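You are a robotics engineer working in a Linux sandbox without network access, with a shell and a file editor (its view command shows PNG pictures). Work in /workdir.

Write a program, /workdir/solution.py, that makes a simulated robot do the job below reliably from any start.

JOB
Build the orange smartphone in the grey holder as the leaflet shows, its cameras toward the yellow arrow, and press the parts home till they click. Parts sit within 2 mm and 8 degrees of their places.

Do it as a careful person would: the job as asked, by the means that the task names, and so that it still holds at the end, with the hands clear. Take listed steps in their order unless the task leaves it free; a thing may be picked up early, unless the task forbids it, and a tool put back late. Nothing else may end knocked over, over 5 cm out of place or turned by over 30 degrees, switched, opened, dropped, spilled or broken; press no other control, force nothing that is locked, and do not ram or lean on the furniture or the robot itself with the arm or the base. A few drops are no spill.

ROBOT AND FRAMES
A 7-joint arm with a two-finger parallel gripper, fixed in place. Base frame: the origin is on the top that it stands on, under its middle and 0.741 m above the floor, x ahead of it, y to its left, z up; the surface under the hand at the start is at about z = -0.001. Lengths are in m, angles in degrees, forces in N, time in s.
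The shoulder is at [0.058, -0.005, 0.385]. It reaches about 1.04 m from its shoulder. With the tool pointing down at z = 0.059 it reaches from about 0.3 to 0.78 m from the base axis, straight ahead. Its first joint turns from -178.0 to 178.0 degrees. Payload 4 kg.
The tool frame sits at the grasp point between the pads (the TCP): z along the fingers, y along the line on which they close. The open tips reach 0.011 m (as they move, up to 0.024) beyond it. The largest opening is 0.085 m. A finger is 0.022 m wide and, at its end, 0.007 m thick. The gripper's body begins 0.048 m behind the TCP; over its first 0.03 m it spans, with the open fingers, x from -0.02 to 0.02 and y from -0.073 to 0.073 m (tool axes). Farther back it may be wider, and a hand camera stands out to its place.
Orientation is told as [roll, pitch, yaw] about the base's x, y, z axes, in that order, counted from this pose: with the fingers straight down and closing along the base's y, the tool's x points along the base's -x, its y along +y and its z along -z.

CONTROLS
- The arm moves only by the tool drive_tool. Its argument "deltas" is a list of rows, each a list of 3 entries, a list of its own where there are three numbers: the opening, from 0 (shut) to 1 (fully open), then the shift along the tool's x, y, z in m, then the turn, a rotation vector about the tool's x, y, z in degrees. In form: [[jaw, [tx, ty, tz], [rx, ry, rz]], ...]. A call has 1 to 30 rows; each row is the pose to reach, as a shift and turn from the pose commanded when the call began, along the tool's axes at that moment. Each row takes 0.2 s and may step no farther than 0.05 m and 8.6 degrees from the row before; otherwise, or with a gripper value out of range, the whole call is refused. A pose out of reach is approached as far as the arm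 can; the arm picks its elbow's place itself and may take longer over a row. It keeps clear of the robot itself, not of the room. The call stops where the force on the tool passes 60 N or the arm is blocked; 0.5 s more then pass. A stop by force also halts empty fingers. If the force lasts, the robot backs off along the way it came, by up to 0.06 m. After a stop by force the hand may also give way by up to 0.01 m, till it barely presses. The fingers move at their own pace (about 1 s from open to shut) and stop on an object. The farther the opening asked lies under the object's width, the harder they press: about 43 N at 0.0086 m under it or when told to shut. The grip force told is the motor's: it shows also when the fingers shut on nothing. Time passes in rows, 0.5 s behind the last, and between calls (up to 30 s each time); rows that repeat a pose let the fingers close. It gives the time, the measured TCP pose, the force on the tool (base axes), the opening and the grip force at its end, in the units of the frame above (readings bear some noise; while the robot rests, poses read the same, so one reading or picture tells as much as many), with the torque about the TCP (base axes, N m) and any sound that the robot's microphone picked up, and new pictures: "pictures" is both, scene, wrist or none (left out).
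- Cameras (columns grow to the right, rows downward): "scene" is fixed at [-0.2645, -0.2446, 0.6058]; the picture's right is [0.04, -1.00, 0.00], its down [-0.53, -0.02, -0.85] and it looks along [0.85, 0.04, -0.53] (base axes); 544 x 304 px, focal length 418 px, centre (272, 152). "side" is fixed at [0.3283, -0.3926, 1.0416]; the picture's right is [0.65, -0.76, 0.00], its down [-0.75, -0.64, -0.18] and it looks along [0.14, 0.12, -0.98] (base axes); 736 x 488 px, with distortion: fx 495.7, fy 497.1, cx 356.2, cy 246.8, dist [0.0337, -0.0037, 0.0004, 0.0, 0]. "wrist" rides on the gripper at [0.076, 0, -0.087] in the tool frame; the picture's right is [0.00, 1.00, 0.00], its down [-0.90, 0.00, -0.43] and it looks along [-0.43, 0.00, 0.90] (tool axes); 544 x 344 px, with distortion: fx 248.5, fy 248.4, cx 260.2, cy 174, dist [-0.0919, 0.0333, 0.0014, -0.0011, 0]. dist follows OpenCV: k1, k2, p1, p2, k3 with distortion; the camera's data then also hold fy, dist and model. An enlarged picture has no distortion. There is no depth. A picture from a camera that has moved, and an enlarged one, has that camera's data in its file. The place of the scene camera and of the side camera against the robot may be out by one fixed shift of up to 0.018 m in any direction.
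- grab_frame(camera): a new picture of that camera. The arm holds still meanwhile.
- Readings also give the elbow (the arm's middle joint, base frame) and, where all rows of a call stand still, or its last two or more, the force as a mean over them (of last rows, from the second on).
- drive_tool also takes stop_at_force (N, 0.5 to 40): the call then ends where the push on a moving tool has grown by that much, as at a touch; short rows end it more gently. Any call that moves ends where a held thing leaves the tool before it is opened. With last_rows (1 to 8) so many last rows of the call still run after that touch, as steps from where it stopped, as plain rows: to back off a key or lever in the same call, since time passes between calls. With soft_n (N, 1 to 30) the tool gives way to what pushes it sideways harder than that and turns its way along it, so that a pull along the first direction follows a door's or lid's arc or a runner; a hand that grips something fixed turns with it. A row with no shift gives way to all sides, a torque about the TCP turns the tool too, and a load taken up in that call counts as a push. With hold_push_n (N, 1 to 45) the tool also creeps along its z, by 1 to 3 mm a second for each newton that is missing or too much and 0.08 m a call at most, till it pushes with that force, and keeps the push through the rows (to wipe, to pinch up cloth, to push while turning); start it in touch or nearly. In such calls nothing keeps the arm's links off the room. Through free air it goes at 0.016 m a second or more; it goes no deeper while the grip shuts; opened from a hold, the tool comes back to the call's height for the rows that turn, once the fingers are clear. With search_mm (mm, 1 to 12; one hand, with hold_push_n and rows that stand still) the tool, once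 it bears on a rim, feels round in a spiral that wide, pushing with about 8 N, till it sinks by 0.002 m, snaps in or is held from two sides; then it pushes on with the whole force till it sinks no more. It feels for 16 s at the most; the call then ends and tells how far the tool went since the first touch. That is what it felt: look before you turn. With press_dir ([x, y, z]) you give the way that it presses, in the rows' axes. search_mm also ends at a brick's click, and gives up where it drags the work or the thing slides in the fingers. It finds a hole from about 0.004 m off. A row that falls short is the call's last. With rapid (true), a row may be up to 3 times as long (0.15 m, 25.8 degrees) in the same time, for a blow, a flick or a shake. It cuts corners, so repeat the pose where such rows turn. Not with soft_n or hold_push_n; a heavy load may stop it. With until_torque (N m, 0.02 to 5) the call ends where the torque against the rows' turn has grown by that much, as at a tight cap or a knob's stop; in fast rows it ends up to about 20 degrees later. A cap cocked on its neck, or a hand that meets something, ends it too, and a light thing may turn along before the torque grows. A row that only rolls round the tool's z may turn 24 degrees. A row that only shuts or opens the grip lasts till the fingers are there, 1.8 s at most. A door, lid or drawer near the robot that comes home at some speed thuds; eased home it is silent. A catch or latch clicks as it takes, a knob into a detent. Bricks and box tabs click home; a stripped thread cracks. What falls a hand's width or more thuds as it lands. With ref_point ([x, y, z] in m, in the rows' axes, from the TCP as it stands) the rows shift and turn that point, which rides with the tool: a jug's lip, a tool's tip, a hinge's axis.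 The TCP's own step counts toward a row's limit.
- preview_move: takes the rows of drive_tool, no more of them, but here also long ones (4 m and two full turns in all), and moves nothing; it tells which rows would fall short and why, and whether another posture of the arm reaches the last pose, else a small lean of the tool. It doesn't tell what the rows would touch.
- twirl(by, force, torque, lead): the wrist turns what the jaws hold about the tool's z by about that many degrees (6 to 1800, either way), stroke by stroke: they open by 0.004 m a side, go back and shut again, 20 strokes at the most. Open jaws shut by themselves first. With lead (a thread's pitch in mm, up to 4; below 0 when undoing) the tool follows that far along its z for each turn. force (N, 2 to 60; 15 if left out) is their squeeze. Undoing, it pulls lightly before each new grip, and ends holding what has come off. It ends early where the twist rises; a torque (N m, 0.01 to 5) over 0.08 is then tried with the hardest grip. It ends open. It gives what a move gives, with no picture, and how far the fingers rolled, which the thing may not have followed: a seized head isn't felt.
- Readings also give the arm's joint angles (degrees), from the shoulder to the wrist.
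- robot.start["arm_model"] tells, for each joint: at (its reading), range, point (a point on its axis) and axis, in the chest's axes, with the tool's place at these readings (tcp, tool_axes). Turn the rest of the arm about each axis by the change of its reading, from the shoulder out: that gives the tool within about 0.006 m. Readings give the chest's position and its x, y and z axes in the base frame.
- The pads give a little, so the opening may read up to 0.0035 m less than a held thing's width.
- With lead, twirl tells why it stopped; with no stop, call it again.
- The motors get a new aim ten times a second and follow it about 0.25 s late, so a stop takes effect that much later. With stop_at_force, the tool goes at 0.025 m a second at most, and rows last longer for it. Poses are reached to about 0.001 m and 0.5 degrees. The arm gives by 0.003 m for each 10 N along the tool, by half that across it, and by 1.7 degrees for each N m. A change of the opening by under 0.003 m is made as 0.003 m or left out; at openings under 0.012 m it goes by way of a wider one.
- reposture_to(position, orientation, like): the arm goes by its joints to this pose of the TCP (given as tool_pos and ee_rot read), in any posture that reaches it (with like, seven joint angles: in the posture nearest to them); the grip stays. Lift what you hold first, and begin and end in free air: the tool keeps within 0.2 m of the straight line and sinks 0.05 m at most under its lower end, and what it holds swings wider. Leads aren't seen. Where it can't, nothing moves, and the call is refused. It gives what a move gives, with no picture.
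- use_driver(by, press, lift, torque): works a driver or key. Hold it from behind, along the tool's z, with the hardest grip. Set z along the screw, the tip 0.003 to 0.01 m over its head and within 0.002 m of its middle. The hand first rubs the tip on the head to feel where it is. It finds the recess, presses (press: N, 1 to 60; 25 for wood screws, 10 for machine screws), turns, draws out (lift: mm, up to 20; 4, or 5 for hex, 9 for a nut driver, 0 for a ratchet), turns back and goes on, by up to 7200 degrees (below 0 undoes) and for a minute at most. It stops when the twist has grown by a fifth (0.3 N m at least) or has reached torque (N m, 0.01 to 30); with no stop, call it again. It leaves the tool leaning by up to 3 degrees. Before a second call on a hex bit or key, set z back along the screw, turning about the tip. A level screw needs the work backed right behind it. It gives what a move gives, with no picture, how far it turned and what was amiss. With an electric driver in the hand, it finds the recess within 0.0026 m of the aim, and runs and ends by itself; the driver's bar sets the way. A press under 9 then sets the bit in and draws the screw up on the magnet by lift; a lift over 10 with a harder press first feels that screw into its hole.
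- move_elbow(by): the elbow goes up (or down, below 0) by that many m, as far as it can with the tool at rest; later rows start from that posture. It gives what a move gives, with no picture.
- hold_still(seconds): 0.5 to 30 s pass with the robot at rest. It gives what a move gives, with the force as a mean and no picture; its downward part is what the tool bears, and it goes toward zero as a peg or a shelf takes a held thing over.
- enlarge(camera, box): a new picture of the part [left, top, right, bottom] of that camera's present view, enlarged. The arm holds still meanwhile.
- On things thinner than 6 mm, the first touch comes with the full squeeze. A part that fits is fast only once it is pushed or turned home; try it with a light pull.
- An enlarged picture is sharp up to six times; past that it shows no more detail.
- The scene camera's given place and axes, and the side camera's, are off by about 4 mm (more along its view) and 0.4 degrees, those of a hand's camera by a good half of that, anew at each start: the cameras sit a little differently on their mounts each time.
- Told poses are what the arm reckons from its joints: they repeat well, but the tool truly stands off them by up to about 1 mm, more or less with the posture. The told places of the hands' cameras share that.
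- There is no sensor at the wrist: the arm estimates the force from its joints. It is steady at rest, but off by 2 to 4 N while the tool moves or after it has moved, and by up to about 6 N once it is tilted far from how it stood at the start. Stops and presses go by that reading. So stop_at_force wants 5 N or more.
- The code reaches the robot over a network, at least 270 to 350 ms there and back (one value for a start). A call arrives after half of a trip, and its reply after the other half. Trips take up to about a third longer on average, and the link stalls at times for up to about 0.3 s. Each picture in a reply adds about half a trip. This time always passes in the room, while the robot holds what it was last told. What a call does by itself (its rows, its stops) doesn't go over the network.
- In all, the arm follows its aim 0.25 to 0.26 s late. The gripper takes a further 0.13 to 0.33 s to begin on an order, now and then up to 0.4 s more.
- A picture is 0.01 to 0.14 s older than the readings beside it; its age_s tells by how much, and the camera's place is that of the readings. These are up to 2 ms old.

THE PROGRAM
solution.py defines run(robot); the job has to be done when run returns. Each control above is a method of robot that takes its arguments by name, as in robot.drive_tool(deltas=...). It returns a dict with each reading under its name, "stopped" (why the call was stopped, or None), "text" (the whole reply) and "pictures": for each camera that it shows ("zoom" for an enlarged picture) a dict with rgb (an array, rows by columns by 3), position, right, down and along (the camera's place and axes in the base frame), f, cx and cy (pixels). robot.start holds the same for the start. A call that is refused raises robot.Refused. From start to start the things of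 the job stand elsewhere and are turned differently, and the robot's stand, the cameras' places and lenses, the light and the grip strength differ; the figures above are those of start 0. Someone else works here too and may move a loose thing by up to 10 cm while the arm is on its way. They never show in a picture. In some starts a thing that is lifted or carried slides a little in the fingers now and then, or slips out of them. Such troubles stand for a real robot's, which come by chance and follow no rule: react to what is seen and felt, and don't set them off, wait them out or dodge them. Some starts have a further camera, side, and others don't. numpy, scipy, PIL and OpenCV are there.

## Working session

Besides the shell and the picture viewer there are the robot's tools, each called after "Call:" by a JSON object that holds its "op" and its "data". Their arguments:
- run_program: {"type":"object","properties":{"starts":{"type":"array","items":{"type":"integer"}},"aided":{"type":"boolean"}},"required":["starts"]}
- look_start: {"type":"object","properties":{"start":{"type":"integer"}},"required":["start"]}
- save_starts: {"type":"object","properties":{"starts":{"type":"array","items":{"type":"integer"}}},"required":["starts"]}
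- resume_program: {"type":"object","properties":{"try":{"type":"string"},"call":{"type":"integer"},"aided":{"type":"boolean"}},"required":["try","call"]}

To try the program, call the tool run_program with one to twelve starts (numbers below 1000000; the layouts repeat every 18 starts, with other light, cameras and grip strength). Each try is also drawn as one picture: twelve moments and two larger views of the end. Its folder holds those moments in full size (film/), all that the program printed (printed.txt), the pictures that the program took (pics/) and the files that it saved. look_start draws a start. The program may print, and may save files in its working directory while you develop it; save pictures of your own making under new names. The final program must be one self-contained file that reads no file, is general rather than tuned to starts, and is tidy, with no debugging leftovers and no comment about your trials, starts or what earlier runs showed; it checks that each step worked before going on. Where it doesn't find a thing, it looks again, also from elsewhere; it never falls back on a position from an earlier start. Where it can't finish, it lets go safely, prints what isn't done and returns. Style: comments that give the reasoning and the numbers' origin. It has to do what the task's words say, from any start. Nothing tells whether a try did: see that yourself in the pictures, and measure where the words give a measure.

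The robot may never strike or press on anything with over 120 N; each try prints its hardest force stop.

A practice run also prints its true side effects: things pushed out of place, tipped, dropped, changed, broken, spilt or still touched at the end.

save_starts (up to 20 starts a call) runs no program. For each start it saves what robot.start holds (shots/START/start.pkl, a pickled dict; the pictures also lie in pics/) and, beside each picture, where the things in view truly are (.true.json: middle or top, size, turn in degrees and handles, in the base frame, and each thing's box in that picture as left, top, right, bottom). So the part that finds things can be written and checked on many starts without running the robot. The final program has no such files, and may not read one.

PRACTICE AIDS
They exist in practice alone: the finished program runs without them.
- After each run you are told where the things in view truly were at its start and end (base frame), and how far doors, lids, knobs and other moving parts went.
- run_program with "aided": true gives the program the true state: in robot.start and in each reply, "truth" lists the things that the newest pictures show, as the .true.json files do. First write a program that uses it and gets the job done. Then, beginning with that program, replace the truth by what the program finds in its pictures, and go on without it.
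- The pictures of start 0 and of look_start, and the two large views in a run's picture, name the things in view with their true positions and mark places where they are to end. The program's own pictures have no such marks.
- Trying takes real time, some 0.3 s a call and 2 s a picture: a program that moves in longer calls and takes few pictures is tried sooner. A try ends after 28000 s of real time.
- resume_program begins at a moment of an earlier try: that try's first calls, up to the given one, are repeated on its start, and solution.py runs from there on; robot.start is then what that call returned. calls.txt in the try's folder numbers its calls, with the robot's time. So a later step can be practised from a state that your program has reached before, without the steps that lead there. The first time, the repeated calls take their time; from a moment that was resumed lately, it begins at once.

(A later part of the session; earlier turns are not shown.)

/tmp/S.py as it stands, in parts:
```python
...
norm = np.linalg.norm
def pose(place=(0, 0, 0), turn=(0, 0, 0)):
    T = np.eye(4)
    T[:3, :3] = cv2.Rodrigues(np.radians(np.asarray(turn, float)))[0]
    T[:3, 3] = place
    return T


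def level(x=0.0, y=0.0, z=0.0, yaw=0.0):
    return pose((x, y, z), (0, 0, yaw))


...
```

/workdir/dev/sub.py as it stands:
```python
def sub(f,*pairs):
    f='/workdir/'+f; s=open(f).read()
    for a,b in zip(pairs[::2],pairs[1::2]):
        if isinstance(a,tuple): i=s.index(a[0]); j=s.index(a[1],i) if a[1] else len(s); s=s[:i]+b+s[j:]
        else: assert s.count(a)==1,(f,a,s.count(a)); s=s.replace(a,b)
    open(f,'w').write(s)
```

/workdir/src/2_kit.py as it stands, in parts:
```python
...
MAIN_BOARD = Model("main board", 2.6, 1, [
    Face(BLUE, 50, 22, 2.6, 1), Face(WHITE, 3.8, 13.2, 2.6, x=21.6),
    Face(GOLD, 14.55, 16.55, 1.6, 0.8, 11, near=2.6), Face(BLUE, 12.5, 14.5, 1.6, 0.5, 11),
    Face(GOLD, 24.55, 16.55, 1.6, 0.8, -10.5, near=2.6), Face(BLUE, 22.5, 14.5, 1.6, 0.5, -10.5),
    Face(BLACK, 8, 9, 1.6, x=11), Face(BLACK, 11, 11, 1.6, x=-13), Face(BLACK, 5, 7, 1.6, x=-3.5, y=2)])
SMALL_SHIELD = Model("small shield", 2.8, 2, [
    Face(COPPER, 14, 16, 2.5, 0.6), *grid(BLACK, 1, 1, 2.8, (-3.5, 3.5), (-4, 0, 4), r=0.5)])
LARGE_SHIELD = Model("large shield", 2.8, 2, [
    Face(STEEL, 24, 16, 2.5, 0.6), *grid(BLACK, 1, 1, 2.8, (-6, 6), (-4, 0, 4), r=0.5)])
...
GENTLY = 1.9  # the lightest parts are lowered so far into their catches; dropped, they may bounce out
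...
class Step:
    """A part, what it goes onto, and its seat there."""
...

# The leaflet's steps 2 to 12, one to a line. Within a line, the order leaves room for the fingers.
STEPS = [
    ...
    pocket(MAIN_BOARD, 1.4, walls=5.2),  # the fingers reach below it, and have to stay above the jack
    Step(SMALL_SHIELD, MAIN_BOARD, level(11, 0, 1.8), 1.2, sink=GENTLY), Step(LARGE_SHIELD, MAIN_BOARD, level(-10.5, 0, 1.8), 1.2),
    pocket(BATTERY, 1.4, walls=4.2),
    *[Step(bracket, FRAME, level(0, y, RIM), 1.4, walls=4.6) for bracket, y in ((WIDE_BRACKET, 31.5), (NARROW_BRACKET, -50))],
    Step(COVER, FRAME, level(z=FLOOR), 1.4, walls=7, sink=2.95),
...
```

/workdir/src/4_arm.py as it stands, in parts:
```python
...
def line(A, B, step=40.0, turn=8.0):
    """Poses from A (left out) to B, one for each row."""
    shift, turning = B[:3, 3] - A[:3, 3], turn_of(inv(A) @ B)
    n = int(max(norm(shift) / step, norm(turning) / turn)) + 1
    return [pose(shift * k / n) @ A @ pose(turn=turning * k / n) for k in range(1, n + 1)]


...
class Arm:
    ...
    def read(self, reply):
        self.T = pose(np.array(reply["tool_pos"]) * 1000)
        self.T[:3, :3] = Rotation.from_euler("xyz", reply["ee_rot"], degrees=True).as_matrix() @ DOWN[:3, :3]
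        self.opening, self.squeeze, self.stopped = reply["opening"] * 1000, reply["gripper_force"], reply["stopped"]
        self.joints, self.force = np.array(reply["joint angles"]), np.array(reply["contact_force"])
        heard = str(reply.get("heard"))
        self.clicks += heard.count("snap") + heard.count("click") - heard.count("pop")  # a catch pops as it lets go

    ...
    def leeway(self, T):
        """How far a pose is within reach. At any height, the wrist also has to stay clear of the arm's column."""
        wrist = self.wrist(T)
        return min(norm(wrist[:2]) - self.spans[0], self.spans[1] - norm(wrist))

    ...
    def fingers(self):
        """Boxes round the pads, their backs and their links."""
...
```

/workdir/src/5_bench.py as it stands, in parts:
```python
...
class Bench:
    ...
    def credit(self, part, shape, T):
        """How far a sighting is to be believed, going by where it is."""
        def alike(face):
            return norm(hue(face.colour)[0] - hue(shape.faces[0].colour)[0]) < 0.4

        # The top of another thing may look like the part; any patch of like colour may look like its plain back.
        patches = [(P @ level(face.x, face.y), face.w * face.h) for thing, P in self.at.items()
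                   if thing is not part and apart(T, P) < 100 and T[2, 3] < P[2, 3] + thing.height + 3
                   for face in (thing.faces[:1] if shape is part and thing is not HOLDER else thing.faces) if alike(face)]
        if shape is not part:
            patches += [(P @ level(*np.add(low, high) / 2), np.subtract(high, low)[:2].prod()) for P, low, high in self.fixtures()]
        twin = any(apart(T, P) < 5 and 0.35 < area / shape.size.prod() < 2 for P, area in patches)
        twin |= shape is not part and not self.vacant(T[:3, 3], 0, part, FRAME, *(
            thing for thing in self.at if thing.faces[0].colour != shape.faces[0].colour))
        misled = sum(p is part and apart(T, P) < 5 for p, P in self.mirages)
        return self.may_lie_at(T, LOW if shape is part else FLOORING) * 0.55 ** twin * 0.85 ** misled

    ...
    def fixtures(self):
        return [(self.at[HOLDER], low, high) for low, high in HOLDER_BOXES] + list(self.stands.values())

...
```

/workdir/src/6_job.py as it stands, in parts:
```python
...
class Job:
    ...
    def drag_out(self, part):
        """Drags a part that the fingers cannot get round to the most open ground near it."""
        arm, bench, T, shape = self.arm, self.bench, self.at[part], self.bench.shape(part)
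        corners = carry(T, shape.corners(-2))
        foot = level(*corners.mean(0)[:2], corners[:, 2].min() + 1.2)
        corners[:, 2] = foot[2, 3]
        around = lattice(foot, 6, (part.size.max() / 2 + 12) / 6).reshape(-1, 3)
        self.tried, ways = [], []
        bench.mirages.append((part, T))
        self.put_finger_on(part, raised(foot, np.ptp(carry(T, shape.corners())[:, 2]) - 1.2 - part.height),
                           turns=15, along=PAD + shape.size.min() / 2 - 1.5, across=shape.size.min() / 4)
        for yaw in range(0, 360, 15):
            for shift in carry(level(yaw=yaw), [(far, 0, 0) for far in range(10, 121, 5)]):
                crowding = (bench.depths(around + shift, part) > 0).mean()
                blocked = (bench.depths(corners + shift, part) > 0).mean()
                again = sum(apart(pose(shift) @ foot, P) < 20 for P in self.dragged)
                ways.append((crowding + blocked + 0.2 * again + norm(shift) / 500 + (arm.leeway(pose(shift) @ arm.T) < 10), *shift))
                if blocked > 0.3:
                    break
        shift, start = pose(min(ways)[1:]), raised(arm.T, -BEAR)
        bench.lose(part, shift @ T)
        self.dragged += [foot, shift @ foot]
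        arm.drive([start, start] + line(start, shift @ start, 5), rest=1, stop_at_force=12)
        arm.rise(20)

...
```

```bash
cd /workdir && python3 - <<'E'
exec(open('dev/sub.py').read())
sub('src/2_kit.py', """    Step(SMALL_SHIELD, MAIN_BOARD, level(11, 0, 1.8), 1.2, sink=GENTLY), Step(LARGE_SHIELD, MAIN_BOARD, level(-10.5, 0, 1.8), 1.2),
""", """    Step(SMALL_SHIELD, MAIN_BOARD, level(11, 0, 1.8), 1.2, sink=GENTLY),
    Step(LARGE_SHIELD, MAIN_BOARD, level(-10.5, 0, 1.8), 1.2),
""", "# The leaflet's steps 2 to 12, one to a line. Within a line, the order leaves room for the fingers.",
"# The leaflet's steps 2 to 12. Among the parts of one step, the order leaves room for the fingers.")
sub('src/5_bench.py', """            patches += [(P @ level(*np.add(low, high) / 2), np.subtract(high, low)[:2].prod()) for P, low, high in self.fixtures()]
""", """            patches += [(P @ level(*np.add(low, high) / 2), np.subtract(high, low)[:2].prod())
                        for P, low, high in self.fixtures()]
""")
sub('src/6_job.py', """                ways.append((crowding + blocked + 0.2 * again + norm(shift) / 500 + (arm.leeway(pose(shift) @ arm.T) < 10), *shift))
""", """                cramped = arm.leeway(pose(shift) @ arm.T) < 10
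                ways.append((crowding + blocked + 0.2 * again + norm(shift) / 500 + cramped, *shift))
""")
E
awk 'length>130 {print FILENAME": "FNR": "length}' src/*.py; dev/build.sh dev; cat dev/wrap.py; rm -rf runs/08[0-8]*/state runs/08[0-8]*/v runs/08[0-8]*/pics; ls STOP 2>/dev/null
```

```text
2027 solution.py

# ---- DEV WRAPPER
import pickle, sys, time, traceback, os
np.set_printoptions(precision=2, suppress=True, linewidth=200)
_log = open('log.txt', 'w', buffering=1); _N = [0]; TRUTH = {}
def show(T): return str(np.r_[T[:3, 3], yaw_of(T), tilt_of(T)].round(2).tolist())
def dbg(*a): print('   #', *a, file=_log)
class _Robot:
    def __init__(s, r):
        s._r = r; s.start = r.start; s.Refused = r.Refused
        for t in r.start.get('truth') or []: TRUTH[t['name']] = t
    def __getattr__(s, n):
        def call(**k):
            _N[0] += 1
            if _N[0] > CFG.get('calls', 9e9) or time.time() - _T0 > CFG.get('real', 9e9): raise SystemExit('limit')
            who = '<'.join(f.name for f in traceback.extract_stack()[::-1][1:8] if f.name not in ('command', '_drive2', '_pick2', '_drive4'))
            try: r = getattr(s._r, n)(**k)
            except s.Refused as e: print(_N[0], n, who, 'REFUSED', e, file=_log); raise
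            for t in r.get('truth') or []: TRUTH[t['name']] = t
            try: watch(r.get('truth') or [])
            except Exception as e: dbg('watch', repr(e))
            o = {a: b for a, b in k.items() if a not in ('deltas', 'camera', 'position', 'orientation', 'like')}
            if 'tool_pos' in r:
                extra = {a: b for a, b in r.items() if a not in s.start and a not in ('truth', 'pictures') and 'mean' not in a and 'joints allow' not in a and 'stopped' not in a}
                odd = [l for l in r['text'].split('\n') if l.split(':')[0] not in r and not l.startswith('stopped')]
                if odd: extra['TEXT'] = odd
                print(_N[0], who, len(k.get('deltas', [])), o or '', 't', r['time'], (np.array(r['tool_pos']) * 1000).round(1).tolist(), r['ee_rot'], 'F', r['contact_force'], 'o', round(r['opening'] * 1000, 1), r['gripper_force'],
                      np.round(r['joint angles']).astype(int).tolist() if 'travel' in who else '', (r['stopped'] or '')[11:50], extra or '', file=_log)
            else: print(_N[0], who, o, file=_log)
            return r
        return call
os.makedirs('v', exist_ok=True)
_look = Arm.look
def _look2(s, *a, **k):
    v = _look(s, *a, **k); v.n = _N[0]; v.tool = s.T; v.truth = dict(TRUTH)
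    d = dict(v.__dict__); d['rgb'] = np.clip(v.rgb + .5, 0, 255).astype(np.uint8); pickle.dump(d, open(f'v/{v.n}.pkl', 'wb'))
    return v
Arm.look = _look2
def draw(v, model, T):
    if not hasattr(v, 'im'): v.im = np.ascontiguousarray(np.clip(v.rgb[..., ::-1], 0, 255).astype(np.uint8))
    P = carry(T, edges_of(model, T, v.T[:3, 3])[0])
    for p in v.pixels(P)[v.shows(P)]: cv2.circle(v.im, tuple(int(round(x * 16)) for x in p), 10, (0, 255, 255), -1, cv2.LINE_AA, 4)
    cv2.putText(v.im, str(getattr(v, 'n', 0)), (4, 18), 0, .6, (255, 0, 255), 2); cv2.imwrite(f'v/{getattr(v, "n", 0)}.jpg', v.im)
_fit = fit
def fit(model, views, T, *a, **k):
    R, share = _fit(model, views, T, *a, **k)
    who = traceback.extract_stack()[-2].name
    if who not in ('spot', '<genexpr>', 'shows_face'):
        dbg('fit', who, model.name, [getattr(v, 'n', 0) for v in views], show(R), 'd', (inv(T) @ R)[:3, 3], turn_of(inv(T) @ R), 'share %.2f' % share)
        for v in views: draw(v, model, R)
    return R, share
_spot = spot
def spot(view, model, *a, **k):
    t = time.process_time(); S = _spot(view, model, *a, **k)
    if S and S[0].score > .25 and not any(f.name in ("survey", "find_holder", "search", "readings", "audit") for f in traceback.extract_stack()): dbg('spot', model.name, getattr(view, 'n', 0), [(round(float(s.score), 2), show(s.T)) for s in S[:2]], '%.1fs' % (time.process_time() - t)); draw(view, model, S[0].T)
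    return S
def _wrap(cls, name, after):
    f = getattr(cls, name)
    def g(s, *a, **k):
        r = f(s, *a, **k); after(s, r, *a); return r
    setattr(cls, name, g)
_wrap(Job, 'plan', lambda s, h, step: dbg('RES plan', step.part.name, ([step.part] + step.part.overturned).index(s.bench.shape(step.part)), show(s.at[step.part]), h and ('w', h.grip.width, 'yaw', round(yaw_of(h.grip.T)), 'shift', round(float(h.grip.shift), 1), 'lean', h.grip.lean, 'foot 0', 'turn', 0 if h.direct else f'tip{h.release:.0f}', 'doubts', int(s.bench.doubts(s.at[step.part] @ h.grip.T)))))
_wrap(Job, 'inspect', lambda s, m, step: dbg('RES inspect', _N[0], step.part.name, show(inv(s.seat(step)) @ s.at[step.part])))
_loc = Job.locate
def _loc2(s, base, view):
    T = s.at[base]; _loc(s, base, view); d = inv(T) @ s.at[base]; draw(view, base, s.at[base])
    dbg('fit locate', base.name, [view.n], show(s.at[base]), 'd', show(d))
    if norm(d[:2, 3]) > .7 and base is not HOLDER: dbg('RES shift %.1f' % norm(d[:2, 3]))
Job.locate = _loc2
_wrap(Job, 'nudge', lambda s, m, step: dbg('RES nudge', _N[0]))
_wrap(Job, 'feel', lambda s, z, T, d: dbg('RES feel', _N[0], 'z %.2f off %.2f' % (T[2, 3] + z - fingertip(0), z)))
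_wrap(Job, 'check_hold', lambda s, r, v: dbg('RES hold', v.n, (s.hold.grip.T @ s.hold.T)[:3, 3], turn_of(s.hold.grip.T @ s.hold.T), 'o %.1f' % s.arm.opening))
_wrap(Job, 'check_hold', lambda s, r, v: abs((s.hold.T - s.hold.taken)[:3, 3]).max() > .3 and dbg('RES slide', v.n, (s.hold.T - s.hold.taken)[:3, 3].round(1)))
_wrap(Bench, 'search', lambda s, r, p: dbg('RES search', _N[0], show(s.at[p]), 'cpu %.0f' % time.process_time()))
_wrap(Bench, 'examine', lambda s, r, p: dbg('RES examine', r.n, ([p] + p.overturned).index(s.shape(p)), show(s.at[p])))
_wrap(Bench, 'readings', lambda s, r, p, v, *a: (dbg('readings', v.n, [(round(float(x.score), 2), ([p] + p.overturned).index(x.shape), show(x.T)) for x in r[:2]]), r and draw(v, r[0].shape, r[0].T)))
_wrap(Job, 'drag_out', lambda s, r, p: dbg('RES drag'))
_wrap(Job, 'swing', lambda s, r, p: dbg('RES swing'))
_wrap(Bench, 'survey', lambda s, r, *a: dbg('RES survey', _N[0], 'missing', [x.name for x in a[0] if x not in s.at], 'cpu %.0f' % time.process_time()))
MODELS = {m.name: m for m in [HOLDER] + [x.part for x in STEPS]}
_fp = Job.fit_part; _ALL = list(STEPS)
def _fp2(s, step):
    os.makedirs('state', exist_ok=True)
    pickle.dump(dict(at={m.name: T for m, T in s.at.items()}, built=[_ALL.index(x) for x in s.built], clicked=[_ALL.index(x) for x in s.clicked], steps=[_ALL.index(x) for x in STEPS], table=s.bench.table, mount=s.arm.mount, jaw=s.arm.jaw, stands={m.name: b for m, b in s.bench.stands.items()}, last={m.name: b for m, b in s.bench.last.items()}, n=_N[0], mats=np.packbits(s.bench.mats > 0), fallen=[m.name for m in s.bench.fallen],
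                     dir=os.getcwd(), nover=len(s.bench.overviews), shapes={m.name: ([m] + m.overturned).index(x) for m, x in s.bench.shapes.items()}, mirages=[(m.name, T) for m, T in s.bench.mirages], T=s.arm.T, joints=s.arm.joints, tried=s.tried), open(f'state/{_N[0]}.pkl', 'wb'))
    if not os.path.exists('state/start.pk'): pickle.dump(_START[0], open('state/start.pk', 'wb'))
    for j, (v, a) in enumerate(s.bench.overviews):
        if not os.path.exists(f'state/over{j}.pk'): pickle.dump(({k: x for k, x in v.__dict__.items() if k not in ('rgb', 'im')}, a), open(f'state/over{j}.pk', 'wb'))
    dbg('RES ======', step.part.name, 'call', _N[0], 'real %.0f' % (time.time() - _T0))
    if os.path.exists('/workdir/STOP') or step.part.name == CFG.get('stop'): raise SystemExit('stop')
    _TRIES[step] = _TRIES.get(step, 0) + 1
    if _TRIES[step] > CFG.get('tries', 99):
        if step.part is FRAME or not CFG.get('skip'): raise SystemExit('tries')
        print('SKIP'); STEPS[:] = [x for x in STEPS if x is not step and x.base is not step.part]; return
    return _fp(s, step)
_TRIES = {}
Job.fit_part = _fp2
_START = [None]; _T0 = time.time()
import json
CFG = json.load(open('/workdir/dev/cfg.json'))
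_prep = Job.prepare
def _prep2(s):
    if not _STATE: return _prep(s)
    d = _STATE[0]; s.arm.read(_STATE[1]); s.arm.mount, s.arm.jaw, s.bench.table = d['mount'], d['jaw'], d['table']; s.bench.stands, s.bench.last = ({MODELS[k]: b for k, b in d[f].items()} for f in ('stands', 'last'))
    s.at.update({MODELS[k]: T for k, T in d['at'].items()}); s.built, s.clicked, STEPS[:] = ([_ALL[k] for k in d[f]] for f in ('built', 'clicked', 'steps'))
    s.bench.mats = np.unpackbits(d['mats'])[:s.bench.mats.size].reshape(s.bench.mats.shape) - .5; s.bench.fallen = {MODELS[k] for k in d['fallen']}
    for vd, a in d['over']:
        v = View.__new__(View); v.__dict__ = vd; s.bench.overviews.append((v, a))
Job.prepare = _prep2
_STATE = []
_run0 = run
def _run(robot):
    if 'wrist' not in robot.start.get('pictures', {}):
        if 'cases' in CFG: CFG.update(min(CFG['cases'], key=lambda c: abs(c['time'] - robot.start['time'])))
        d = pickle.load(open(CFG['state'], 'rb')); d['start'] = pickle.load(open(d['dir'] + '/state/start.pk', 'rb')); d['over'] = [pickle.load(open(d['dir'] + f'/state/over{j}.pk', 'rb')) for j in range(d['nover'])]; _STATE[:] = d, robot.start; robot.start = d['start']; _N[0] = d['n']
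    _START[0] = robot.start
    if CFG.get('only'): STEPS[:] = [x for x in STEPS if any(k in x.part.name for k in CFG['only'])]
    _run0(robot)
def run(robot):
    t = time.time()
    global print
    _print = print
    def print(*a, **k):
        if 'file' in k or str(a[0]).startswith('calls'): _print(*a, **k)
        if 'file' not in k: _print('>>>', *a, file=_log)
    try: _run(_Robot(robot))
    except BaseException: print(traceback.format_exc()[-100:]); dbg(traceback.format_exc())
    print('calls', _N[0], 'real %.0f cpu %.0f' % (time.time() - t, time.process_time()))
import builtins; print = builtins.print
# forced drops for testing the recovery: cfg "drop" = chance per first carry
_rng = np.random.default_rng(); _DROP = [None, set()]
_drive = Arm.drive; _pick = Job.pick
def _pick2(s, step):
    _DROP[0] = None
    if step not in _DROP[1] and _rng.random() < CFG.get('drop', 0):
        _DROP[1].add(step); _DROP[0] = int(_rng.choice([_rng.integers(2, 8), _rng.integers(8, 24), _rng.integers(8, 24), _rng.integers(24, 45)]))
    _pick(s, step)
def _drive2(s, poses, rest=3, **o):
    if _DROP[0] is not None and s.holds() and s.opening > s.jaw + 5 and len(poses) > 1:
        if _DROP[0] < len(poses):
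            k, _DROP[0] = _DROP[0], None; dbg('RES drop')
            steps = [inv(s.T) @ T for T in (poses + poses[-1:] * 3)[:k + 4]]
            s.command('drive_tool', True, deltas=[[(s.jaw if j <= k else min(s.opening + 8, OPEN)) / OPEN, (S[:3, 3] / 1000).tolist(), turn_of(S).tolist()] for j, S in enumerate(steps)])
            s.stopped = 'the held thing left the tool'; raise Trouble('forced')
        _DROP[0] -= len(poses)
    _drive(s, poses, rest, **o)
if CFG.get('drop'): Arm.drive = _drive2; Job.pick = _pick2
# truth watch (aided runs only)
_JOB = []; _ji = Job.__init__; _SEEN = {}
def _ji2(s, r): _ji(s, r); _JOB[:] = [s]
Job.__init__ = _ji2
def tname(part): return next((n for n in TRUTH if all(w in n.split() for w in part.name.split())), None)
def tpose(part):
    t = TRUTH[tname(part)]; return level(*np.multiply(t['centre'][:2], 1000), t['foot_top_z'][0] * 1000, t['yaw']), t.get('tilt', 0)
def tdev(step):
    F = tpose(FRAME)[0]; S = step.seat if step.base is FRAME else next(x for x in _ALL if x.part is step.base).seat @ step.seat
    T, tilt = tpose(step.part); d = inv(F @ S) @ T
    return round(float(norm(d[:2, 3])), 1), round(float(d[2, 3]), 1), round(float(wrap(yaw_of(d), 360 / step.part.folds))) if step.part.folds else 0, tilt
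def watch(things):
    if not _JOB or not tname(FRAME): return
    names = {t['name'] for t in things}
    for step in _JOB[0].built:
        if step.part is not FRAME and tname(step.part) in names:
            d = tdev(step); bad = d[0] > 2.2 or abs(d[1]) > 1.2 or abs(d[2]) > 4 or d[3] > 2
            if bad != _SEEN.get(step, False): dbg('RES true', _N[0], step.part.name[:9], 'BAD' if bad else 'ok', d)
            _SEEN[step] = bad
_wd = Job.withdraw
def _wd2(s):
    if TRUTH and FRAME in s.at and len(s.built) > 1 and not s.hold:
        s.look_down_on(FRAME, s.at[FRAME])
        for y in (-60, 0, 60): s.arm.look(carry(s.at[FRAME], [(0, y, 0)]))
        dbg('RES true end', 'VERDICT', [(x.part.name, tname(x.part) and tdev(x)) for x in s.built if _SEEN.get(x, x.part is not FRAME)])
    _wd(s)
Job.withdraw = _wd2
```

Call:
{"op": "run_program", "data": {"starts": [76,1009,149,153,155,156,157,158,159,160,161,162], "aided": true}}

```text
start 76: the program ran to its end; ended at 1751 s after 871 calls; force stops 0; side effects: none; picture: runs/092_start76/film.png
truly, at the start (base frame, m): small phone frame middle [0.199, -0.34, 0.006], turned -63.0 degrees; phone earpiece middle [0.346, -0.231, 0.006], turned -63.0 degrees; headphone jack middle [0.305, -0.151, 0.006], turned -63.0 degrees; sim reader middle [0.215, -0.249, 0.006], turned -63.0 degrees; memory card reader middle [0.194, -0.208, 0.006], turned -63.0 degrees; vibration motor middle [0.166, -0.274, 0.006], turned -63.0 degrees; phone loudspeaker middle [0.303, -0.548, 0.006], turned -85.0 degrees; rear camera middle [0.367, -0.272, 0.007], turned -63.0 degrees; front camera middle [0.325, -0.19, 0.006], turned -63.0 degrees; small main board middle [0.305, -0.283, 0.006], turned -63.0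 degrees; large shield middle [0.273, -0.221, 0.006], turned -63.0 degrees; small shield middle [0.251, -0.176, 0.006], turned -63.0 degrees; charging port board middle [0.104, -0.263, 0.006], turned -63.0 degrees; small phone battery middle [0.229, -0.561, 0.007], turned -85.0 degrees; wide board bracket middle [0.248, -0.462, 0.001], turned 64.0 degrees; narrow antenna bracket middle [0.454, -0.556, 0.003], turned -85.0 degrees
truly, at the end (base frame, m): small phone frame middle [0.341, -0.428, 0.019], turned -82.0 degrees; phone earpiece middle [0.394, -0.419, 0.021], turned -83.0 degrees; headphone jack middle [0.394, -0.444, 0.022], turned -83.0 degrees; sim reader middle [0.35, -0.448, 0.021], turned -82.0 degrees; memory card reader middle [0.328, -0.451, 0.021], turned -82.0 degrees; vibration motor middle [0.312, -0.453, 0.021], turned -83.0 degrees; phone loudspeaker middle [0.294, -0.449, 0.022], turned -82.0 degrees; rear camera middle [0.39, -0.404, 0.022], turned -82.0 degrees; front camera middle [0.396, -0.433, 0.022], turned -83.0 degrees; small main board middle [0.373, -0.424, 0.021], turned -82.0 degrees; large shield middle [0.371, -0.414, 0.023], turned -81.0 degrees; small shield middle [0.374, -0.435, 0.023], turned -83.0 degrees; charging port board middle [0.291, -0.424, 0.022], turned -82.0 degrees; small phone battery middle [0.33, -0.423, 0.022], turned -83.0 degrees; wide board bracket middle [0.373, -0.424, 0.023], turned 98.0 degrees; narrow antenna bracket middle [0.292, -0.435, 0.023], turned -83.0 degrees
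calls 871 real 1449 cpu 116

start 1009: the program ran to its end; ended at 2226 s after 1061 calls; force stops 0; side effects: none; picture: runs/092_start1009/film.png
truly, at the start (base frame, m): small phone frame middle [0.408, -0.133, 0.009], turned -44.0 degrees; phone earpiece middle [0.511, 0.017, 0.009], turned -44.0 degrees; headphone jack middle [0.446, 0.08, 0.009], turned -44.0 degrees; sim reader middle [0.392, -0.042, 0.008], turned -44.0 degrees; memory card reader middle [0.359, -0.01, 0.008], turned -44.0 degrees; vibration motor middle [0.354, -0.082, 0.009], turned -44.0 degrees; phone loudspeaker middle [0.5, -0.407, 0.009], turned -60.0 degrees; rear camera middle [0.544, -0.014, 0.009], turned -44.0 degrees; front camera middle [0.478, 0.049, 0.009], turned -44.0 degrees; small main board middle [0.489, -0.045, 0.008], turned -44.0 degrees; large shield middle [0.439, 0.003, 0.008], turned -44.0 degrees; small shield middle [0.403, 0.038, 0.008], turned -44.0 degrees; charging port board middle [0.292, -0.092, 0.009], turned -44.0 degrees; small phone battery middle [0.439, -0.45, 0.009], turned -60.0 degrees; wide board bracket middle [0.411, -0.304, -0.002], turned 153.0 degrees; narrow antenna bracket middle [0.64, -0.35, 0.006], turned -60.0 degrees
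truly, at the end (base frame, m): small phone frame middle [0.525, -0.227, 0.022], turned -57.0 degrees; phone earpiece middle [0.569, -0.197, 0.024], turned -55.0 degrees; headphone jack middle [0.579, -0.218, 0.024], turned -57.0 degrees; sim reader middle [0.542, -0.242, 0.024], turned -57.0 degrees; memory card reader middle [0.524, -0.254, 0.024], turned -57.0 degrees; vibration motor middle [0.51, -0.262, 0.024], turned -57.0 degrees; phone loudspeaker middle [0.492, -0.268, 0.024], turned -57.0 degrees; rear camera middle [0.558, -0.184, 0.025], turned -56.0 degrees; front camera middle [0.576, -0.208, 0.024], turned 124.0 degrees; small main board middle [0.552, -0.21, 0.024], turned -57.0 degrees; large shield middle [0.546, -0.201, 0.026], turned -57.0 degrees; small shield middle [0.558, -0.219, 0.026], turned -57.0 degrees; charging port board middle [0.478, -0.246, 0.024], turned -56.0 degrees; small phone battery middle [0.513, -0.228, 0.025], turned -57.0 degrees; wide board bracket middle [0.552, -0.21, 0.026], turned 124.0 degrees; narrow antenna bracket middle [0.484, -0.255, 0.026], turned -56.0 degrees
calls 1061 real 1985 cpu 286

start 149: the program ran to its end; ended at 1600 s after 817 calls; force stops 0; side effects: none; picture: runs/092_start149/film.png
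truly, at the start (base frame, m): small phone frame middle [0.406, 0.135, 0.007], turned -123.0 degrees; phone earpiece middle [0.573, 0.062, 0.006], turned -123.0 degrees; headphone jack middle [0.622, 0.137, 0.007], turned -123.0 degrees; sim reader middle [0.493, 0.167, 0.006], turned -123.0 degrees; memory card reader middle [0.518, 0.206, 0.006], turned -123.0 degrees; vibration motor middle [0.447, 0.197, 0.006], turned -123.0 degrees; phone loudspeaker middle [0.268, -0.075, 0.007], turned -137.0 degrees; rear camera middle [0.548, 0.023, 0.007], turned -123.0 degrees; front camera middle [0.598, 0.1, 0.007], turned -123.0 degrees; small main board middle [0.508, 0.071, 0.006], turned -123.0 degrees; large shield middle [0.546, 0.13, 0.006], turned -123.0 degrees; small shield middle [0.573, 0.172, 0.006], turned -123.0 degrees; charging port board middle [0.425, 0.256, 0.007], turned -123.0 degrees; small phone battery middle [0.211, -0.025, 0.007], turned -137.0 degrees; wide board bracket middle [0.229, 0.088, -0.004], turned -169.0 degrees; narrow antenna bracket middle [0.354, -0.2, 0.004], turned -137.0 degrees
truly, at the end (base frame, m): small phone frame middle [0.367, -0.024, 0.02], turned -133.0 degrees; phone earpiece middle [0.407, -0.058, 0.022], turned -133.0 degrees; headphone jack middle [0.389, -0.074, 0.022], turned -133.0 degrees; sim reader middle [0.357, -0.043, 0.022], turned -133.0 degrees; memory card reader middle [0.341, -0.028, 0.022], turned -133.0 degrees; phone loudspeaker middle [0.32, 0.0, 0.022], turned -133.0 degrees; rear camera middle [0.417, -0.045, 0.023], turned -133.0 degrees; small main board middle [0.391, -0.045, 0.021], turned -133.0 degrees; large shield middle [0.398, -0.037, 0.024], turned -132.0 degrees; small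 shield middle [0.383, -0.053, 0.024], turned -133.0 degrees; charging port board middle [0.338, 0.018, 0.022], turned -133.0 degrees; small phone battery middle [0.364, -0.012, 0.022], turned -133.0 degrees; wide board bracket middle [0.391, -0.045, 0.024], turned -133.0 degrees; narrow antenna bracket middle [0.331, 0.01, 0.024], turned -133.0 degrees; orange phone cover middle [0.367, -0.024, 0.024], turned -133.0 degrees; camera glass middle [0.417, -0.045, 0.029], turned -133.0 degrees
calls 817 real 1377 cpu 119

start 153: the program ran to its end; ended at 1730 s after 874 calls; force stops 0; side effects: none; picture: runs/092_start153/film.png
truly, at the start (base frame, m): small phone frame middle [0.449, 0.058, 0.011], turned -137.0 degrees; phone earpiece middle [0.595, -0.052, 0.011], turned -137.0 degrees; headphone jack middle [0.66, 0.01, 0.011], turned -137.0 degrees; sim reader middle [0.541, 0.069, 0.011], turned -137.0 degrees; memory card reader middle [0.574, 0.1, 0.011], turned -137.0 degrees; vibration motor middle [0.503, 0.109, 0.011], turned -137.0 degrees; phone loudspeaker middle [0.254, -0.109, 0.011], turned -128.0 degrees; rear camera middle [0.561, -0.084, 0.011], turned -137.0 degrees; front camera middle [0.628, -0.021, 0.011], turned -137.0 degrees; small main board middle [0.533, -0.028, 0.01], turned -137.0 degrees; large shield middle [0.584, 0.02, 0.01], turned -137.0 degrees; small shield middle [0.62, 0.055, 0.01], turned -137.0 degrees; charging port board middle [0.496, 0.171, 0.011], turned -137.0 degrees; small phone battery middle [0.19, -0.069, 0.011], turned -128.0 degrees; wide board bracket middle [0.462, -0.058, 0.007], turned 90.0 degrees; narrow antenna bracket middle [0.359, -0.218, 0.008], turned -128.0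 degrees
truly, at the end (base frame, m): small phone frame middle [0.386, -0.068, 0.024], turned -136.0 degrees; phone earpiece middle [0.424, -0.105, 0.026], turned -136.0 degrees; sim reader middle [0.375, -0.087, 0.026], turned -136.0 degrees; memory card reader middle [0.359, -0.071, 0.026], turned -137.0 degrees; vibration motor middle [0.348, -0.059, 0.026], turned -134.0 degrees; phone loudspeaker middle [0.341, -0.042, 0.026], turned -137.0 degrees; rear camera middle [0.434, -0.093, 0.027], turned -137.0 degrees; front camera middle [0.413, -0.115, 0.026], turned -138.0 degrees; small main board middle [0.407, -0.091, 0.026], turned -137.0 degrees; large shield middle [0.415, -0.084, 0.028], turned -137.0 degrees; small shield middle [0.399, -0.099, 0.028], turned -137.0 degrees; charging port board middle [0.359, -0.025, 0.027], turned -135.0 degrees; small phone battery middle [0.383, -0.056, 0.027], turned -137.0 degrees; wide board bracket middle [0.407, -0.091, 0.028], turned 43.0 degrees; narrow antenna bracket middle [0.352, -0.032, 0.028], turned -137.0 degrees; orange phone cover middle [0.386, -0.068, 0.028], turned -136.0 degrees
calls 874 real 1452 cpu 106

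start 155: the program ran to its end; ended at 1755 s after 858 calls; force stops 0; side effects: none; picture: runs/092_start155/film.png
truly, at the start (base frame, m): small phone frame middle [0.187, -0.353, 0.005], turned -69.0 degrees; phone earpiece middle [0.345, -0.261, 0.005], turned -69.0 degrees; headphone jack middle [0.313, -0.177, 0.006], turned -69.0 degrees; sim reader middle [0.212, -0.264, 0.005], turned -69.0 degrees; memory card reader middle [0.196, -0.221, 0.005], turned -69.0 degrees; vibration motor middle [0.161, -0.283, 0.005], turned -69.0 degrees; phone loudspeaker middle [0.217, -0.581, 0.006], turned -89.0 degrees; rear camera middle [0.361, -0.304, 0.006], turned -69.0 degrees; front camera middle [0.328, -0.218, 0.006], turned -69.0 degrees; small main board middle [0.299, -0.308, 0.005], turned -69.0 degrees; large shield middle [0.274, -0.243, 0.005], turned -69.0 degrees; small shield middle [0.256, -0.196, 0.005], turned -69.0 degrees; charging port board middle [0.101, -0.266, 0.006], turned -69.0 degrees; small phone battery middle [0.142, -0.59, 0.006], turned -89.0 degrees; wide board bracket middle [0.34, -0.354, -0.003], turned 31.0 degrees; narrow antenna bracket middle [0.367, -0.599, 0.003], turned -89.0 degrees
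truly, at the end (base frame, m): small phone frame middle [0.299, -0.474, 0.018], turned -90.0 degrees; phone earpiece middle [0.352, -0.472, 0.021], turned -90.0 degrees; headphone jack middle [0.349, -0.496, 0.021], turned -90.0 degrees; sim reader middle [0.305, -0.495, 0.021], turned -89.0 degrees; memory card reader middle [0.283, -0.495, 0.021], turned -90.0 degrees; vibration motor middle [0.267, -0.495, 0.021], turned -90.0 degrees; phone loudspeaker middle [0.249, -0.489, 0.021], turned -90.0 degrees; rear camera middle [0.35, -0.456, 0.022], turned -90.0 degrees; front camera middle [0.352, -0.486, 0.021], turned -90.0 degrees; small main board middle [0.331, -0.474, 0.02], turned -90.0 degrees; large shield middle [0.331, -0.464, 0.022], turned -90.0 degrees; small shield middle [0.331, -0.485, 0.022], turned -90.0 degrees; charging port board middle [0.249, -0.464, 0.021], turned -89.0 degrees; small phone battery middle [0.289, -0.468, 0.021], turned -90.0 degrees; wide board bracket middle [0.331, -0.474, 0.023], turned 90.0 degrees; narrow antenna bracket middle [0.25, -0.474, 0.023], turned -90.0 degrees
calls 858 real 1488 cpu 110

start 156: the program ran to its end; ended at 1614 s after 818 calls; force stops 0; side effects: none; picture: runs/092_start156/film.png
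truly, at the start (base frame, m): small phone frame middle [0.293, 0.1, 0.01], turned -136.0 degrees; phone earpiece middle [0.44, -0.008, 0.009], turned -136.0 degrees; headphone jack middle [0.505, 0.055, 0.01], turned -136.0 degrees; sim reader middle [0.384, 0.112, 0.009], turned -136.0 degrees; memory card reader middle [0.417, 0.145, 0.009], turned -136.0 degrees; vibration motor middle [0.346, 0.152, 0.009], turned -136.0 degrees; phone loudspeaker middle [0.213, -0.181, 0.01], turned -136.0 degrees; rear camera middle [0.408, -0.04, 0.01], turned -136.0 degrees; front camera middle [0.473, 0.024, 0.01], turned -136.0 degrees; small main board middle [0.378, 0.016, 0.009], turned -136.0 degrees; large shield middle [0.428, 0.065, 0.009], turned -136.0 degrees; small shield middle [0.464, 0.1, 0.009], turned -136.0 degrees; charging port board middle [0.338, 0.214, 0.01], turned -136.0 degrees; small phone battery middle [0.156, -0.132, 0.01], turned -136.0 degrees; wide board bracket middle [0.156, -0.385, 0.005], turned 175.0 degrees; narrow antenna bracket middle [0.302, -0.303, 0.007], turned -136.0 degrees
truly, at the end (base frame, m): small phone frame middle [0.331, -0.124, 0.023], turned -137.0 degrees; phone earpiece middle [0.368, -0.162, 0.025], turned -138.0 degrees; headphone jack middle [0.349, -0.176, 0.025], turned -137.0 degrees; sim reader middle [0.32, -0.143, 0.025], turned -137.0 degrees; memory card reader middle [0.305, -0.126, 0.025], turned -137.0 degrees; vibration motor middle [0.294, -0.115, 0.025], turned -137.0 degrees; phone loudspeaker middle [0.286, -0.098, 0.025], turned -138.0 degrees; rear camera middle [0.379, -0.149, 0.026], turned -137.0 degrees; small main board middle [0.353, -0.147, 0.024], turned -138.0 degrees; large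 shield middle [0.36, -0.14, 0.027], turned -137.0 degrees; small shield middle [0.344, -0.155, 0.027], turned -136.0 degrees; charging port board middle [0.305, -0.08, 0.025], turned -137.0 degrees; small phone battery middle [0.329, -0.112, 0.025], turned -137.0 degrees; wide board bracket middle [0.353, -0.147, 0.027], turned 43.0 degrees; narrow antenna bracket middle [0.298, -0.088, 0.027], turned -137.0 degrees; orange phone cover middle [0.331, -0.124, 0.027], turned -137.0 degrees
calls 818 real 1363 cpu 129

start 157: the program ran to its end; ended at 1434 s after 765 calls; force stops 0; side effects: none; picture: runs/092_start157/film.png
truly, at the start (base frame, m): small phone frame middle [0.378, 0.108, 0.008], turned -112.0 degrees; phone earpiece middle [0.556, 0.069, 0.008], turned -112.0 degrees; headphone jack middle [0.59, 0.152, 0.008], turned -112.0 degrees; sim reader middle [0.457, 0.156, 0.008], turned -112.0 degrees; memory card reader middle [0.474, 0.199, 0.008], turned -112.0 degrees; vibration motor middle [0.406, 0.176, 0.008], turned -112.0 degrees; phone loudspeaker middle [0.289, -0.111, 0.008], turned -125.0 degrees; rear camera middle [0.539, 0.026, 0.009], turned -112.0 degrees; small main board middle [0.49, 0.065, 0.008], turned -112.0 degrees; large shield middle [0.516, 0.13, 0.008], turned -112.0 degrees; small shield middle [0.535, 0.176, 0.008], turned -112.0 degrees; charging port board middle [0.373, 0.23, 0.008], turned -112.0 degrees; small phone battery middle [0.224, -0.074, 0.009], turned -125.0 degrees; wide board bracket middle [0.301, -0.327, -0.002], turned 101.0 degrees; narrow antenna bracket middle [0.4, -0.214, 0.005], turned -125.0 degrees; orange phone cover middle [0.201, -0.318, -0.001], turned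 158.0 degrees
truly, at the end (base frame, m): small phone frame middle [0.373, -0.039, 0.021], turned -126.0 degrees; phone earpiece middle [0.418, -0.069, 0.023], turned -127.0 degrees; headphone jack middle [0.401, -0.086, 0.024], turned -126.0 degrees; sim reader middle [0.366, -0.06, 0.023], turned -126.0 degrees; memory card reader middle [0.348, -0.047, 0.023], turned -127.0 degrees; phone loudspeaker middle [0.324, -0.022, 0.024], turned -126.0 degrees; rear camera middle [0.425, -0.055, 0.024], turned -125.0 degrees; small main board middle [0.399, -0.058, 0.023], turned -126.0 degrees; large shield middle [0.405, -0.049, 0.025], turned -126.0 degrees; small shield middle [0.393, -0.067, 0.025], turned -129.0 degrees; small phone battery middle [0.369, -0.028, 0.024], turned -126.0 degrees; wide board bracket middle [0.399, -0.058, 0.026], turned 54.0 degrees; narrow antenna bracket middle [0.333, -0.01, 0.025], turned -126.0 degrees; orange phone cover middle [0.373, -0.039, 0.026], turned -126.0 degrees; camera glass middle [0.425, -0.055, 0.03], turned -126.0 degrees; fingerprint sensor middle [0.395, -0.055, 0.03], turned -125.0 degrees
calls 765 real 1258 cpu 102

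start 158: the program ran to its end; ended at 1866 s after 901 calls; force stops 0; side effects: none; picture: runs/092_start158/film.png
truly, at the start (base frame, m): small phone frame middle [0.363, 0.162, 0.013], turned -136.0 degrees; phone earpiece middle [0.509, 0.053, 0.012], turned -136.0 degrees; headphone jack middle [0.574, 0.116, 0.013], turned -136.0 degrees; sim reader middle [0.454, 0.174, 0.012], turned -136.0 degrees; memory card reader middle [0.487, 0.206, 0.012], turned -136.0 degrees; vibration motor middle [0.416, 0.213, 0.012], turned -136.0 degrees; phone loudspeaker middle [0.252, -0.123, 0.013], turned -136.0 degrees; rear camera middle [0.476, 0.021, 0.013], turned -136.0 degrees; front camera middle [0.543, 0.085, 0.013], turned -136.0 degrees; small main board middle [0.448, 0.077, 0.012], turned -136.0 degrees; large shield middle [0.498, 0.126, 0.012], turned -136.0 degrees; small shield middle [0.534, 0.16, 0.012], turned -136.0 degrees; charging port board middle [0.409, 0.276, 0.013], turned -136.0 degrees; small phone battery middle [0.195, -0.074, 0.013], turned -136.0 degrees; wide board bracket middle [0.162, 0.08, 0.002], turned -120.0 degrees; narrow antenna bracket middle [0.34, -0.247, 0.01], turned -136.0 degrees
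truly, at the end (base frame, m): small phone frame middle [0.36, -0.035, 0.026], turned -134.0 degrees; phone earpiece middle [0.4, -0.07, 0.028], turned -133.0 degrees; headphone jack middle [0.381, -0.085, 0.028], turned -133.0 degrees; sim reader middle [0.349, -0.055, 0.028], turned -133.0 degrees; memory card reader middle [0.334, -0.04, 0.028], turned -134.0 degrees; phone loudspeaker middle [0.313, -0.011, 0.028], turned -134.0 degrees; rear camera middle [0.409, -0.057, 0.029], turned -133.0 degrees; front camera middle [0.39, -0.08, 0.028], turned -134.0 degrees; small main board middle [0.383, -0.057, 0.028], turned -133.0 degrees; large shield middle [0.39, -0.049, 0.03], turned -133.0 degrees; small shield middle [0.375, -0.065, 0.03], turned -134.0 degrees; charging port board middle [0.331, 0.007, 0.028], turned -135.0 degrees; small phone battery middle [0.357, -0.023, 0.029], turned -134.0 degrees; wide board bracket middle [0.383, -0.057, 0.03], turned -133.0 degrees; narrow antenna bracket middle [0.324, -0.001, 0.03], turned -134.0 degrees; orange phone cover middle [0.36, -0.035, 0.03], turned -134.0 degrees
calls 901 real 1565 cpu 108

start 159: the program ran to its end; ended at 1690 s after 844 calls; force stops 0; side effects: none; picture: runs/092_start159/film.png
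truly, at the start (base frame, m): small phone frame middle [0.348, 0.265, 0.012], turned -116.0 degrees; phone earpiece middle [0.523, 0.213, 0.012], turned -116.0 degrees; headphone jack middle [0.563, 0.294, 0.013], turned -116.0 degrees; sim reader middle [0.43, 0.307, 0.012], turned -116.0 degrees; memory card reader middle [0.45, 0.349, 0.012], turned -116.0 degrees; vibration motor middle [0.381, 0.331, 0.012], turned -116.0 degrees; phone loudspeaker middle [0.271, -0.003, 0.013], turned -121.0 degrees; rear camera middle [0.503, 0.171, 0.013], turned -116.0 degrees; front camera middle [0.543, 0.254, 0.012], turned -116.0 degrees; small main board middle [0.457, 0.214, 0.012], turned -116.0 degrees; large shield middle [0.488, 0.277, 0.012], turned -116.0 degrees; small shield middle [0.51, 0.322, 0.012], turned -116.0 degrees; charging port board middle [0.353, 0.388, 0.013], turned -116.0 degrees; small phone battery middle [0.204, 0.03, 0.013], turned -121.0 degrees; wide board bracket middle [0.28, -0.215, 0.006], turned 92.0 degrees; narrow antenna bracket middle [0.388, -0.101, 0.01], turned -121.0 degrees
truly, at the end (base frame, m): phone earpiece middle [0.43, 0.048, 0.028], turned -121.0 degrees; headphone jack middle [0.415, 0.029, 0.028], turned -121.0 degrees; sim reader middle [0.378, 0.053, 0.027], turned -121.0 degrees; memory card reader middle [0.359, 0.064, 0.027], turned -121.0 degrees; vibration motor middle [0.345, 0.072, 0.028], turned -121.0 degrees; phone loudspeaker middle [0.333, 0.087, 0.028], turned -121.0 degrees; rear camera middle [0.437, 0.063, 0.028], turned -121.0 degrees; front camera middle [0.423, 0.037, 0.028], turned -120.0 degrees; small main board middle [0.411, 0.058, 0.027], turned -121.0 degrees; large shield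 middle [0.416, 0.067, 0.029], turned -122.0 degrees; small shield middle [0.405, 0.048, 0.029], turned -120.0 degrees; charging port board middle [0.346, 0.108, 0.028], turned -121.0 degrees; small phone battery middle [0.378, 0.085, 0.028], turned -121.0 degrees; wide board bracket middle [0.411, 0.058, 0.03], turned 58.0 degrees; narrow antenna bracket middle [0.341, 0.099, 0.029], turned -121.0 degrees; orange phone cover middle [0.384, 0.074, 0.03], turned -121.0 degrees
calls 844 real 1430 cpu 131

start 160: the program ran to its end; ended at 1652 s after 839 calls; force stops 0; side effects: none; picture: runs/092_start160/film.png
truly, at the start (base frame, m): small phone frame middle [0.444, 0.192, 0.007], turned 10.0 degrees; phone earpiece middle [0.384, 0.365, 0.007], turned 10.0 degrees; headphone jack middle [0.296, 0.349, 0.007], turned 10.0 degrees; sim reader middle [0.362, 0.234, 0.007], turned 10.0 degrees; memory card reader middle [0.317, 0.226, 0.007], turned 10.0 degrees; vibration motor middle [0.371, 0.18, 0.007], turned 10.0 degrees; phone loudspeaker middle [0.696, 0.191, 0.007], turned -1.0 degrees; rear camera middle [0.43, 0.373, 0.008], turned 10.0 degrees; front camera middle [0.339, 0.357, 0.007], turned 10.0 degrees; small main board middle [0.422, 0.31, 0.007], turned 10.0 degrees; large shield middle [0.353, 0.298, 0.007], turned 10.0 degrees; small shield middle [0.304, 0.29, 0.007], turned 10.0 degrees; charging port board middle [0.342, 0.124, 0.007], turned 10.0 degrees; small phone battery middle [0.702, 0.116, 0.008], turned -1.0 degrees; wide board bracket middle [0.918, 0.349, -0.003], turned 29.0 degrees; narrow antenna bracket middle [0.721, 0.341, 0.004], turned -1.0 degrees
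truly, at the end (base frame, m): small phone frame middle [0.59, 0.265, 0.02], turned -2.0 degrees; phone earpiece middle [0.591, 0.318, 0.022], turned -2.0 degrees; headphone jack middle [0.615, 0.314, 0.023], turned -2.0 degrees; sim reader middle [0.612, 0.27, 0.022], turned -2.0 degrees; memory card reader middle [0.611, 0.248, 0.022], turned -2.0 degrees; phone loudspeaker middle [0.603, 0.214, 0.023], turned -1.0 degrees; rear camera middle [0.575, 0.317, 0.023], turned -2.0 degrees; front camera middle [0.605, 0.317, 0.023], turned -2.0 degrees; small main board middle [0.592, 0.296, 0.022], turned -2.0 degrees; large shield middle [0.581, 0.297, 0.024], turned -2.0 degrees; small shield middle [0.603, 0.296, 0.024], turned -3.0 degrees; charging port board middle [0.578, 0.215, 0.023], turned -2.0 degrees; small phone battery middle [0.584, 0.255, 0.023], turned -3.0 degrees; wide board bracket middle [0.592, 0.296, 0.025], turned -2.0 degrees; narrow antenna bracket middle [0.588, 0.216, 0.024], turned -2.0 degrees; orange phone cover middle [0.59, 0.265, 0.025], turned -2.0 degrees
calls 839 real 1420 cpu 113

start 161: the program ran to its end; ended at 2456 s after 1092 calls; force stops 0; side effects: none; picture: runs/092_start161/film.png
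truly, at the start (base frame, m): small phone frame middle [0.424, 0.04, 0.005], turned -37.0 degrees; phone earpiece middle [0.509, 0.202, 0.005], turned -37.0 degrees; headphone jack middle [0.437, 0.256, 0.005], turned -37.0 degrees; sim reader middle [0.399, 0.129, 0.004], turned -37.0 degrees; memory card reader middle [0.362, 0.157, 0.004], turned -37.0 degrees; vibration motor middle [0.365, 0.085, 0.005], turned -37.0 degrees; phone loudspeaker middle [0.628, -0.124, 0.005], turned -31.0 degrees; rear camera middle [0.546, 0.174, 0.005], turned -37.0 degrees; front camera middle [0.472, 0.23, 0.005], turned -37.0 degrees; small main board middle [0.495, 0.137, 0.004], turned -37.0 degrees; large shield middle [0.439, 0.179, 0.004], turned -37.0 degrees; small shield middle [0.4, 0.21, 0.004], turned -37.0 degrees; charging port board middle [0.305, 0.068, 0.005], turned -37.0 degrees; small phone battery middle [0.596, -0.192, 0.005], turned -31.0 degrees; wide board bracket middle [0.742, -0.055, -0.002], turned -85.0 degrees; narrow antenna bracket middle [0.724, -0.006, 0.002], turned -31.0 degrees
truly, at the end (base frame, m): small phone frame middle [0.576, 0.004, 0.018], turned -33.0 degrees; phone earpiece middle [0.603, 0.05, 0.02], turned 147.0 degrees; headphone jack middle [0.622, 0.035, 0.02], turned -33.0 degrees; sim reader middle [0.597, -0.002, 0.02], turned -33.0 degrees; memory card reader middle [0.585, -0.02, 0.02], turned -33.0 degrees; vibration motor middle [0.576, -0.034, 0.02], turned -32.0 degrees; phone loudspeaker middle [0.561, -0.046, 0.02], turned -34.0 degrees; rear camera middle [0.589, 0.057, 0.021], turned -33.0 degrees; front camera middle [0.615, 0.042, 0.02], turned -34.0 degrees; small main board middle [0.593, 0.031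, 0.02], turned -33.0 degrees; large shield middle [0.584, 0.036, 0.022], turned -33.0 degrees; small shield middle [0.602, 0.025, 0.022], turned -32.0 degrees; charging port board middle [0.54, -0.032, 0.02], turned -33.0 degrees; small phone battery middle [0.565, -0.001, 0.021], turned -33.0 degrees; wide board bracket middle [0.593, 0.031, 0.022], turned -33.0 degrees; narrow antenna bracket middle [0.549, -0.037, 0.022], turned -33.0 degrees
calls 1092 real 2202 cpu 398

start 162: the program ran to its end; ended at 1689 s after 853 calls; force stops 0; side effects: none; picture: runs/092_start162/film.png
truly, at the start (base frame, m): small phone frame middle [0.485, 0.094, 0.004], turned 21.0 degrees; phone earpiece middle [0.392, 0.252, 0.004], turned 21.0 degrees; headphone jack middle [0.308, 0.219, 0.004], turned 21.0 degrees; sim reader middle [0.396, 0.119, 0.004], turned 21.0 degrees; memory card reader middle [0.353, 0.103, 0.004], turned 21.0 degrees; vibration motor middle [0.416, 0.068, 0.004], turned 21.0 degrees; phone loudspeaker middle [0.701, 0.11, 0.004], turned -10.0 degrees; rear camera middle [0.435, 0.268, 0.005], turned 21.0 degrees; small main board middle [0.44, 0.206, 0.003], turned 21.0 degrees; large shield middle [0.374, 0.18, 0.003], turned 21.0 degrees; small shield middle [0.328, 0.162, 0.003], turned 21.0 degrees; charging port board middle [0.398, 0.007, 0.004], turned 21.0 degrees; small phone battery middle [0.695, 0.035, 0.004], turned -10.0 degrees; wide board bracket middle [0.787, 0.088, -0.005], turned 28.0 degrees; narrow antenna bracket middle [0.75, 0.254, 0.001], turned -10.0 degrees; orange phone cover middle [0.929, 0.207, -0.005], turned 150.0 degrees
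truly, at the end (base frame, m): small phone frame middle [0.604, 0.225, 0.017], turned -5.0 degrees; phone earpiece middle [0.606, 0.278, 0.019], turned -5.0 degrees; headphone jack middle [0.63, 0.273, 0.02], turned -5.0 degrees; sim reader middle [0.625, 0.229, 0.019], turned -5.0 degrees; memory card reader middle [0.623, 0.207, 0.019], turned -4.0 degrees; phone loudspeaker middle [0.614, 0.174, 0.02], turned -5.0 degrees; rear camera middle [0.59, 0.277, 0.02], turned -5.0 degrees; small main board middle [0.606, 0.256, 0.019], turned -5.0 degrees; large shield middle [0.596, 0.257, 0.021], turned -6.0 degrees; small shield middle [0.617, 0.255, 0.021], turned -4.0 degrees; charging port board middle [0.589, 0.176, 0.02], turned -4.0 degrees; small phone battery middle [0.596, 0.215, 0.02], turned -5.0 degrees; wide board bracket middle [0.606, 0.256, 0.021], turned -5.0 degrees; narrow antenna bracket middle [0.599, 0.176, 0.021], turned -5.0 degrees; orange phone cover middle [0.604, 0.225, 0.021], turned -5.0 degrees; camera glass middle [0.59, 0.277, 0.026], turned -5.0 degrees
calls 853 real 1448 cpu 110
```

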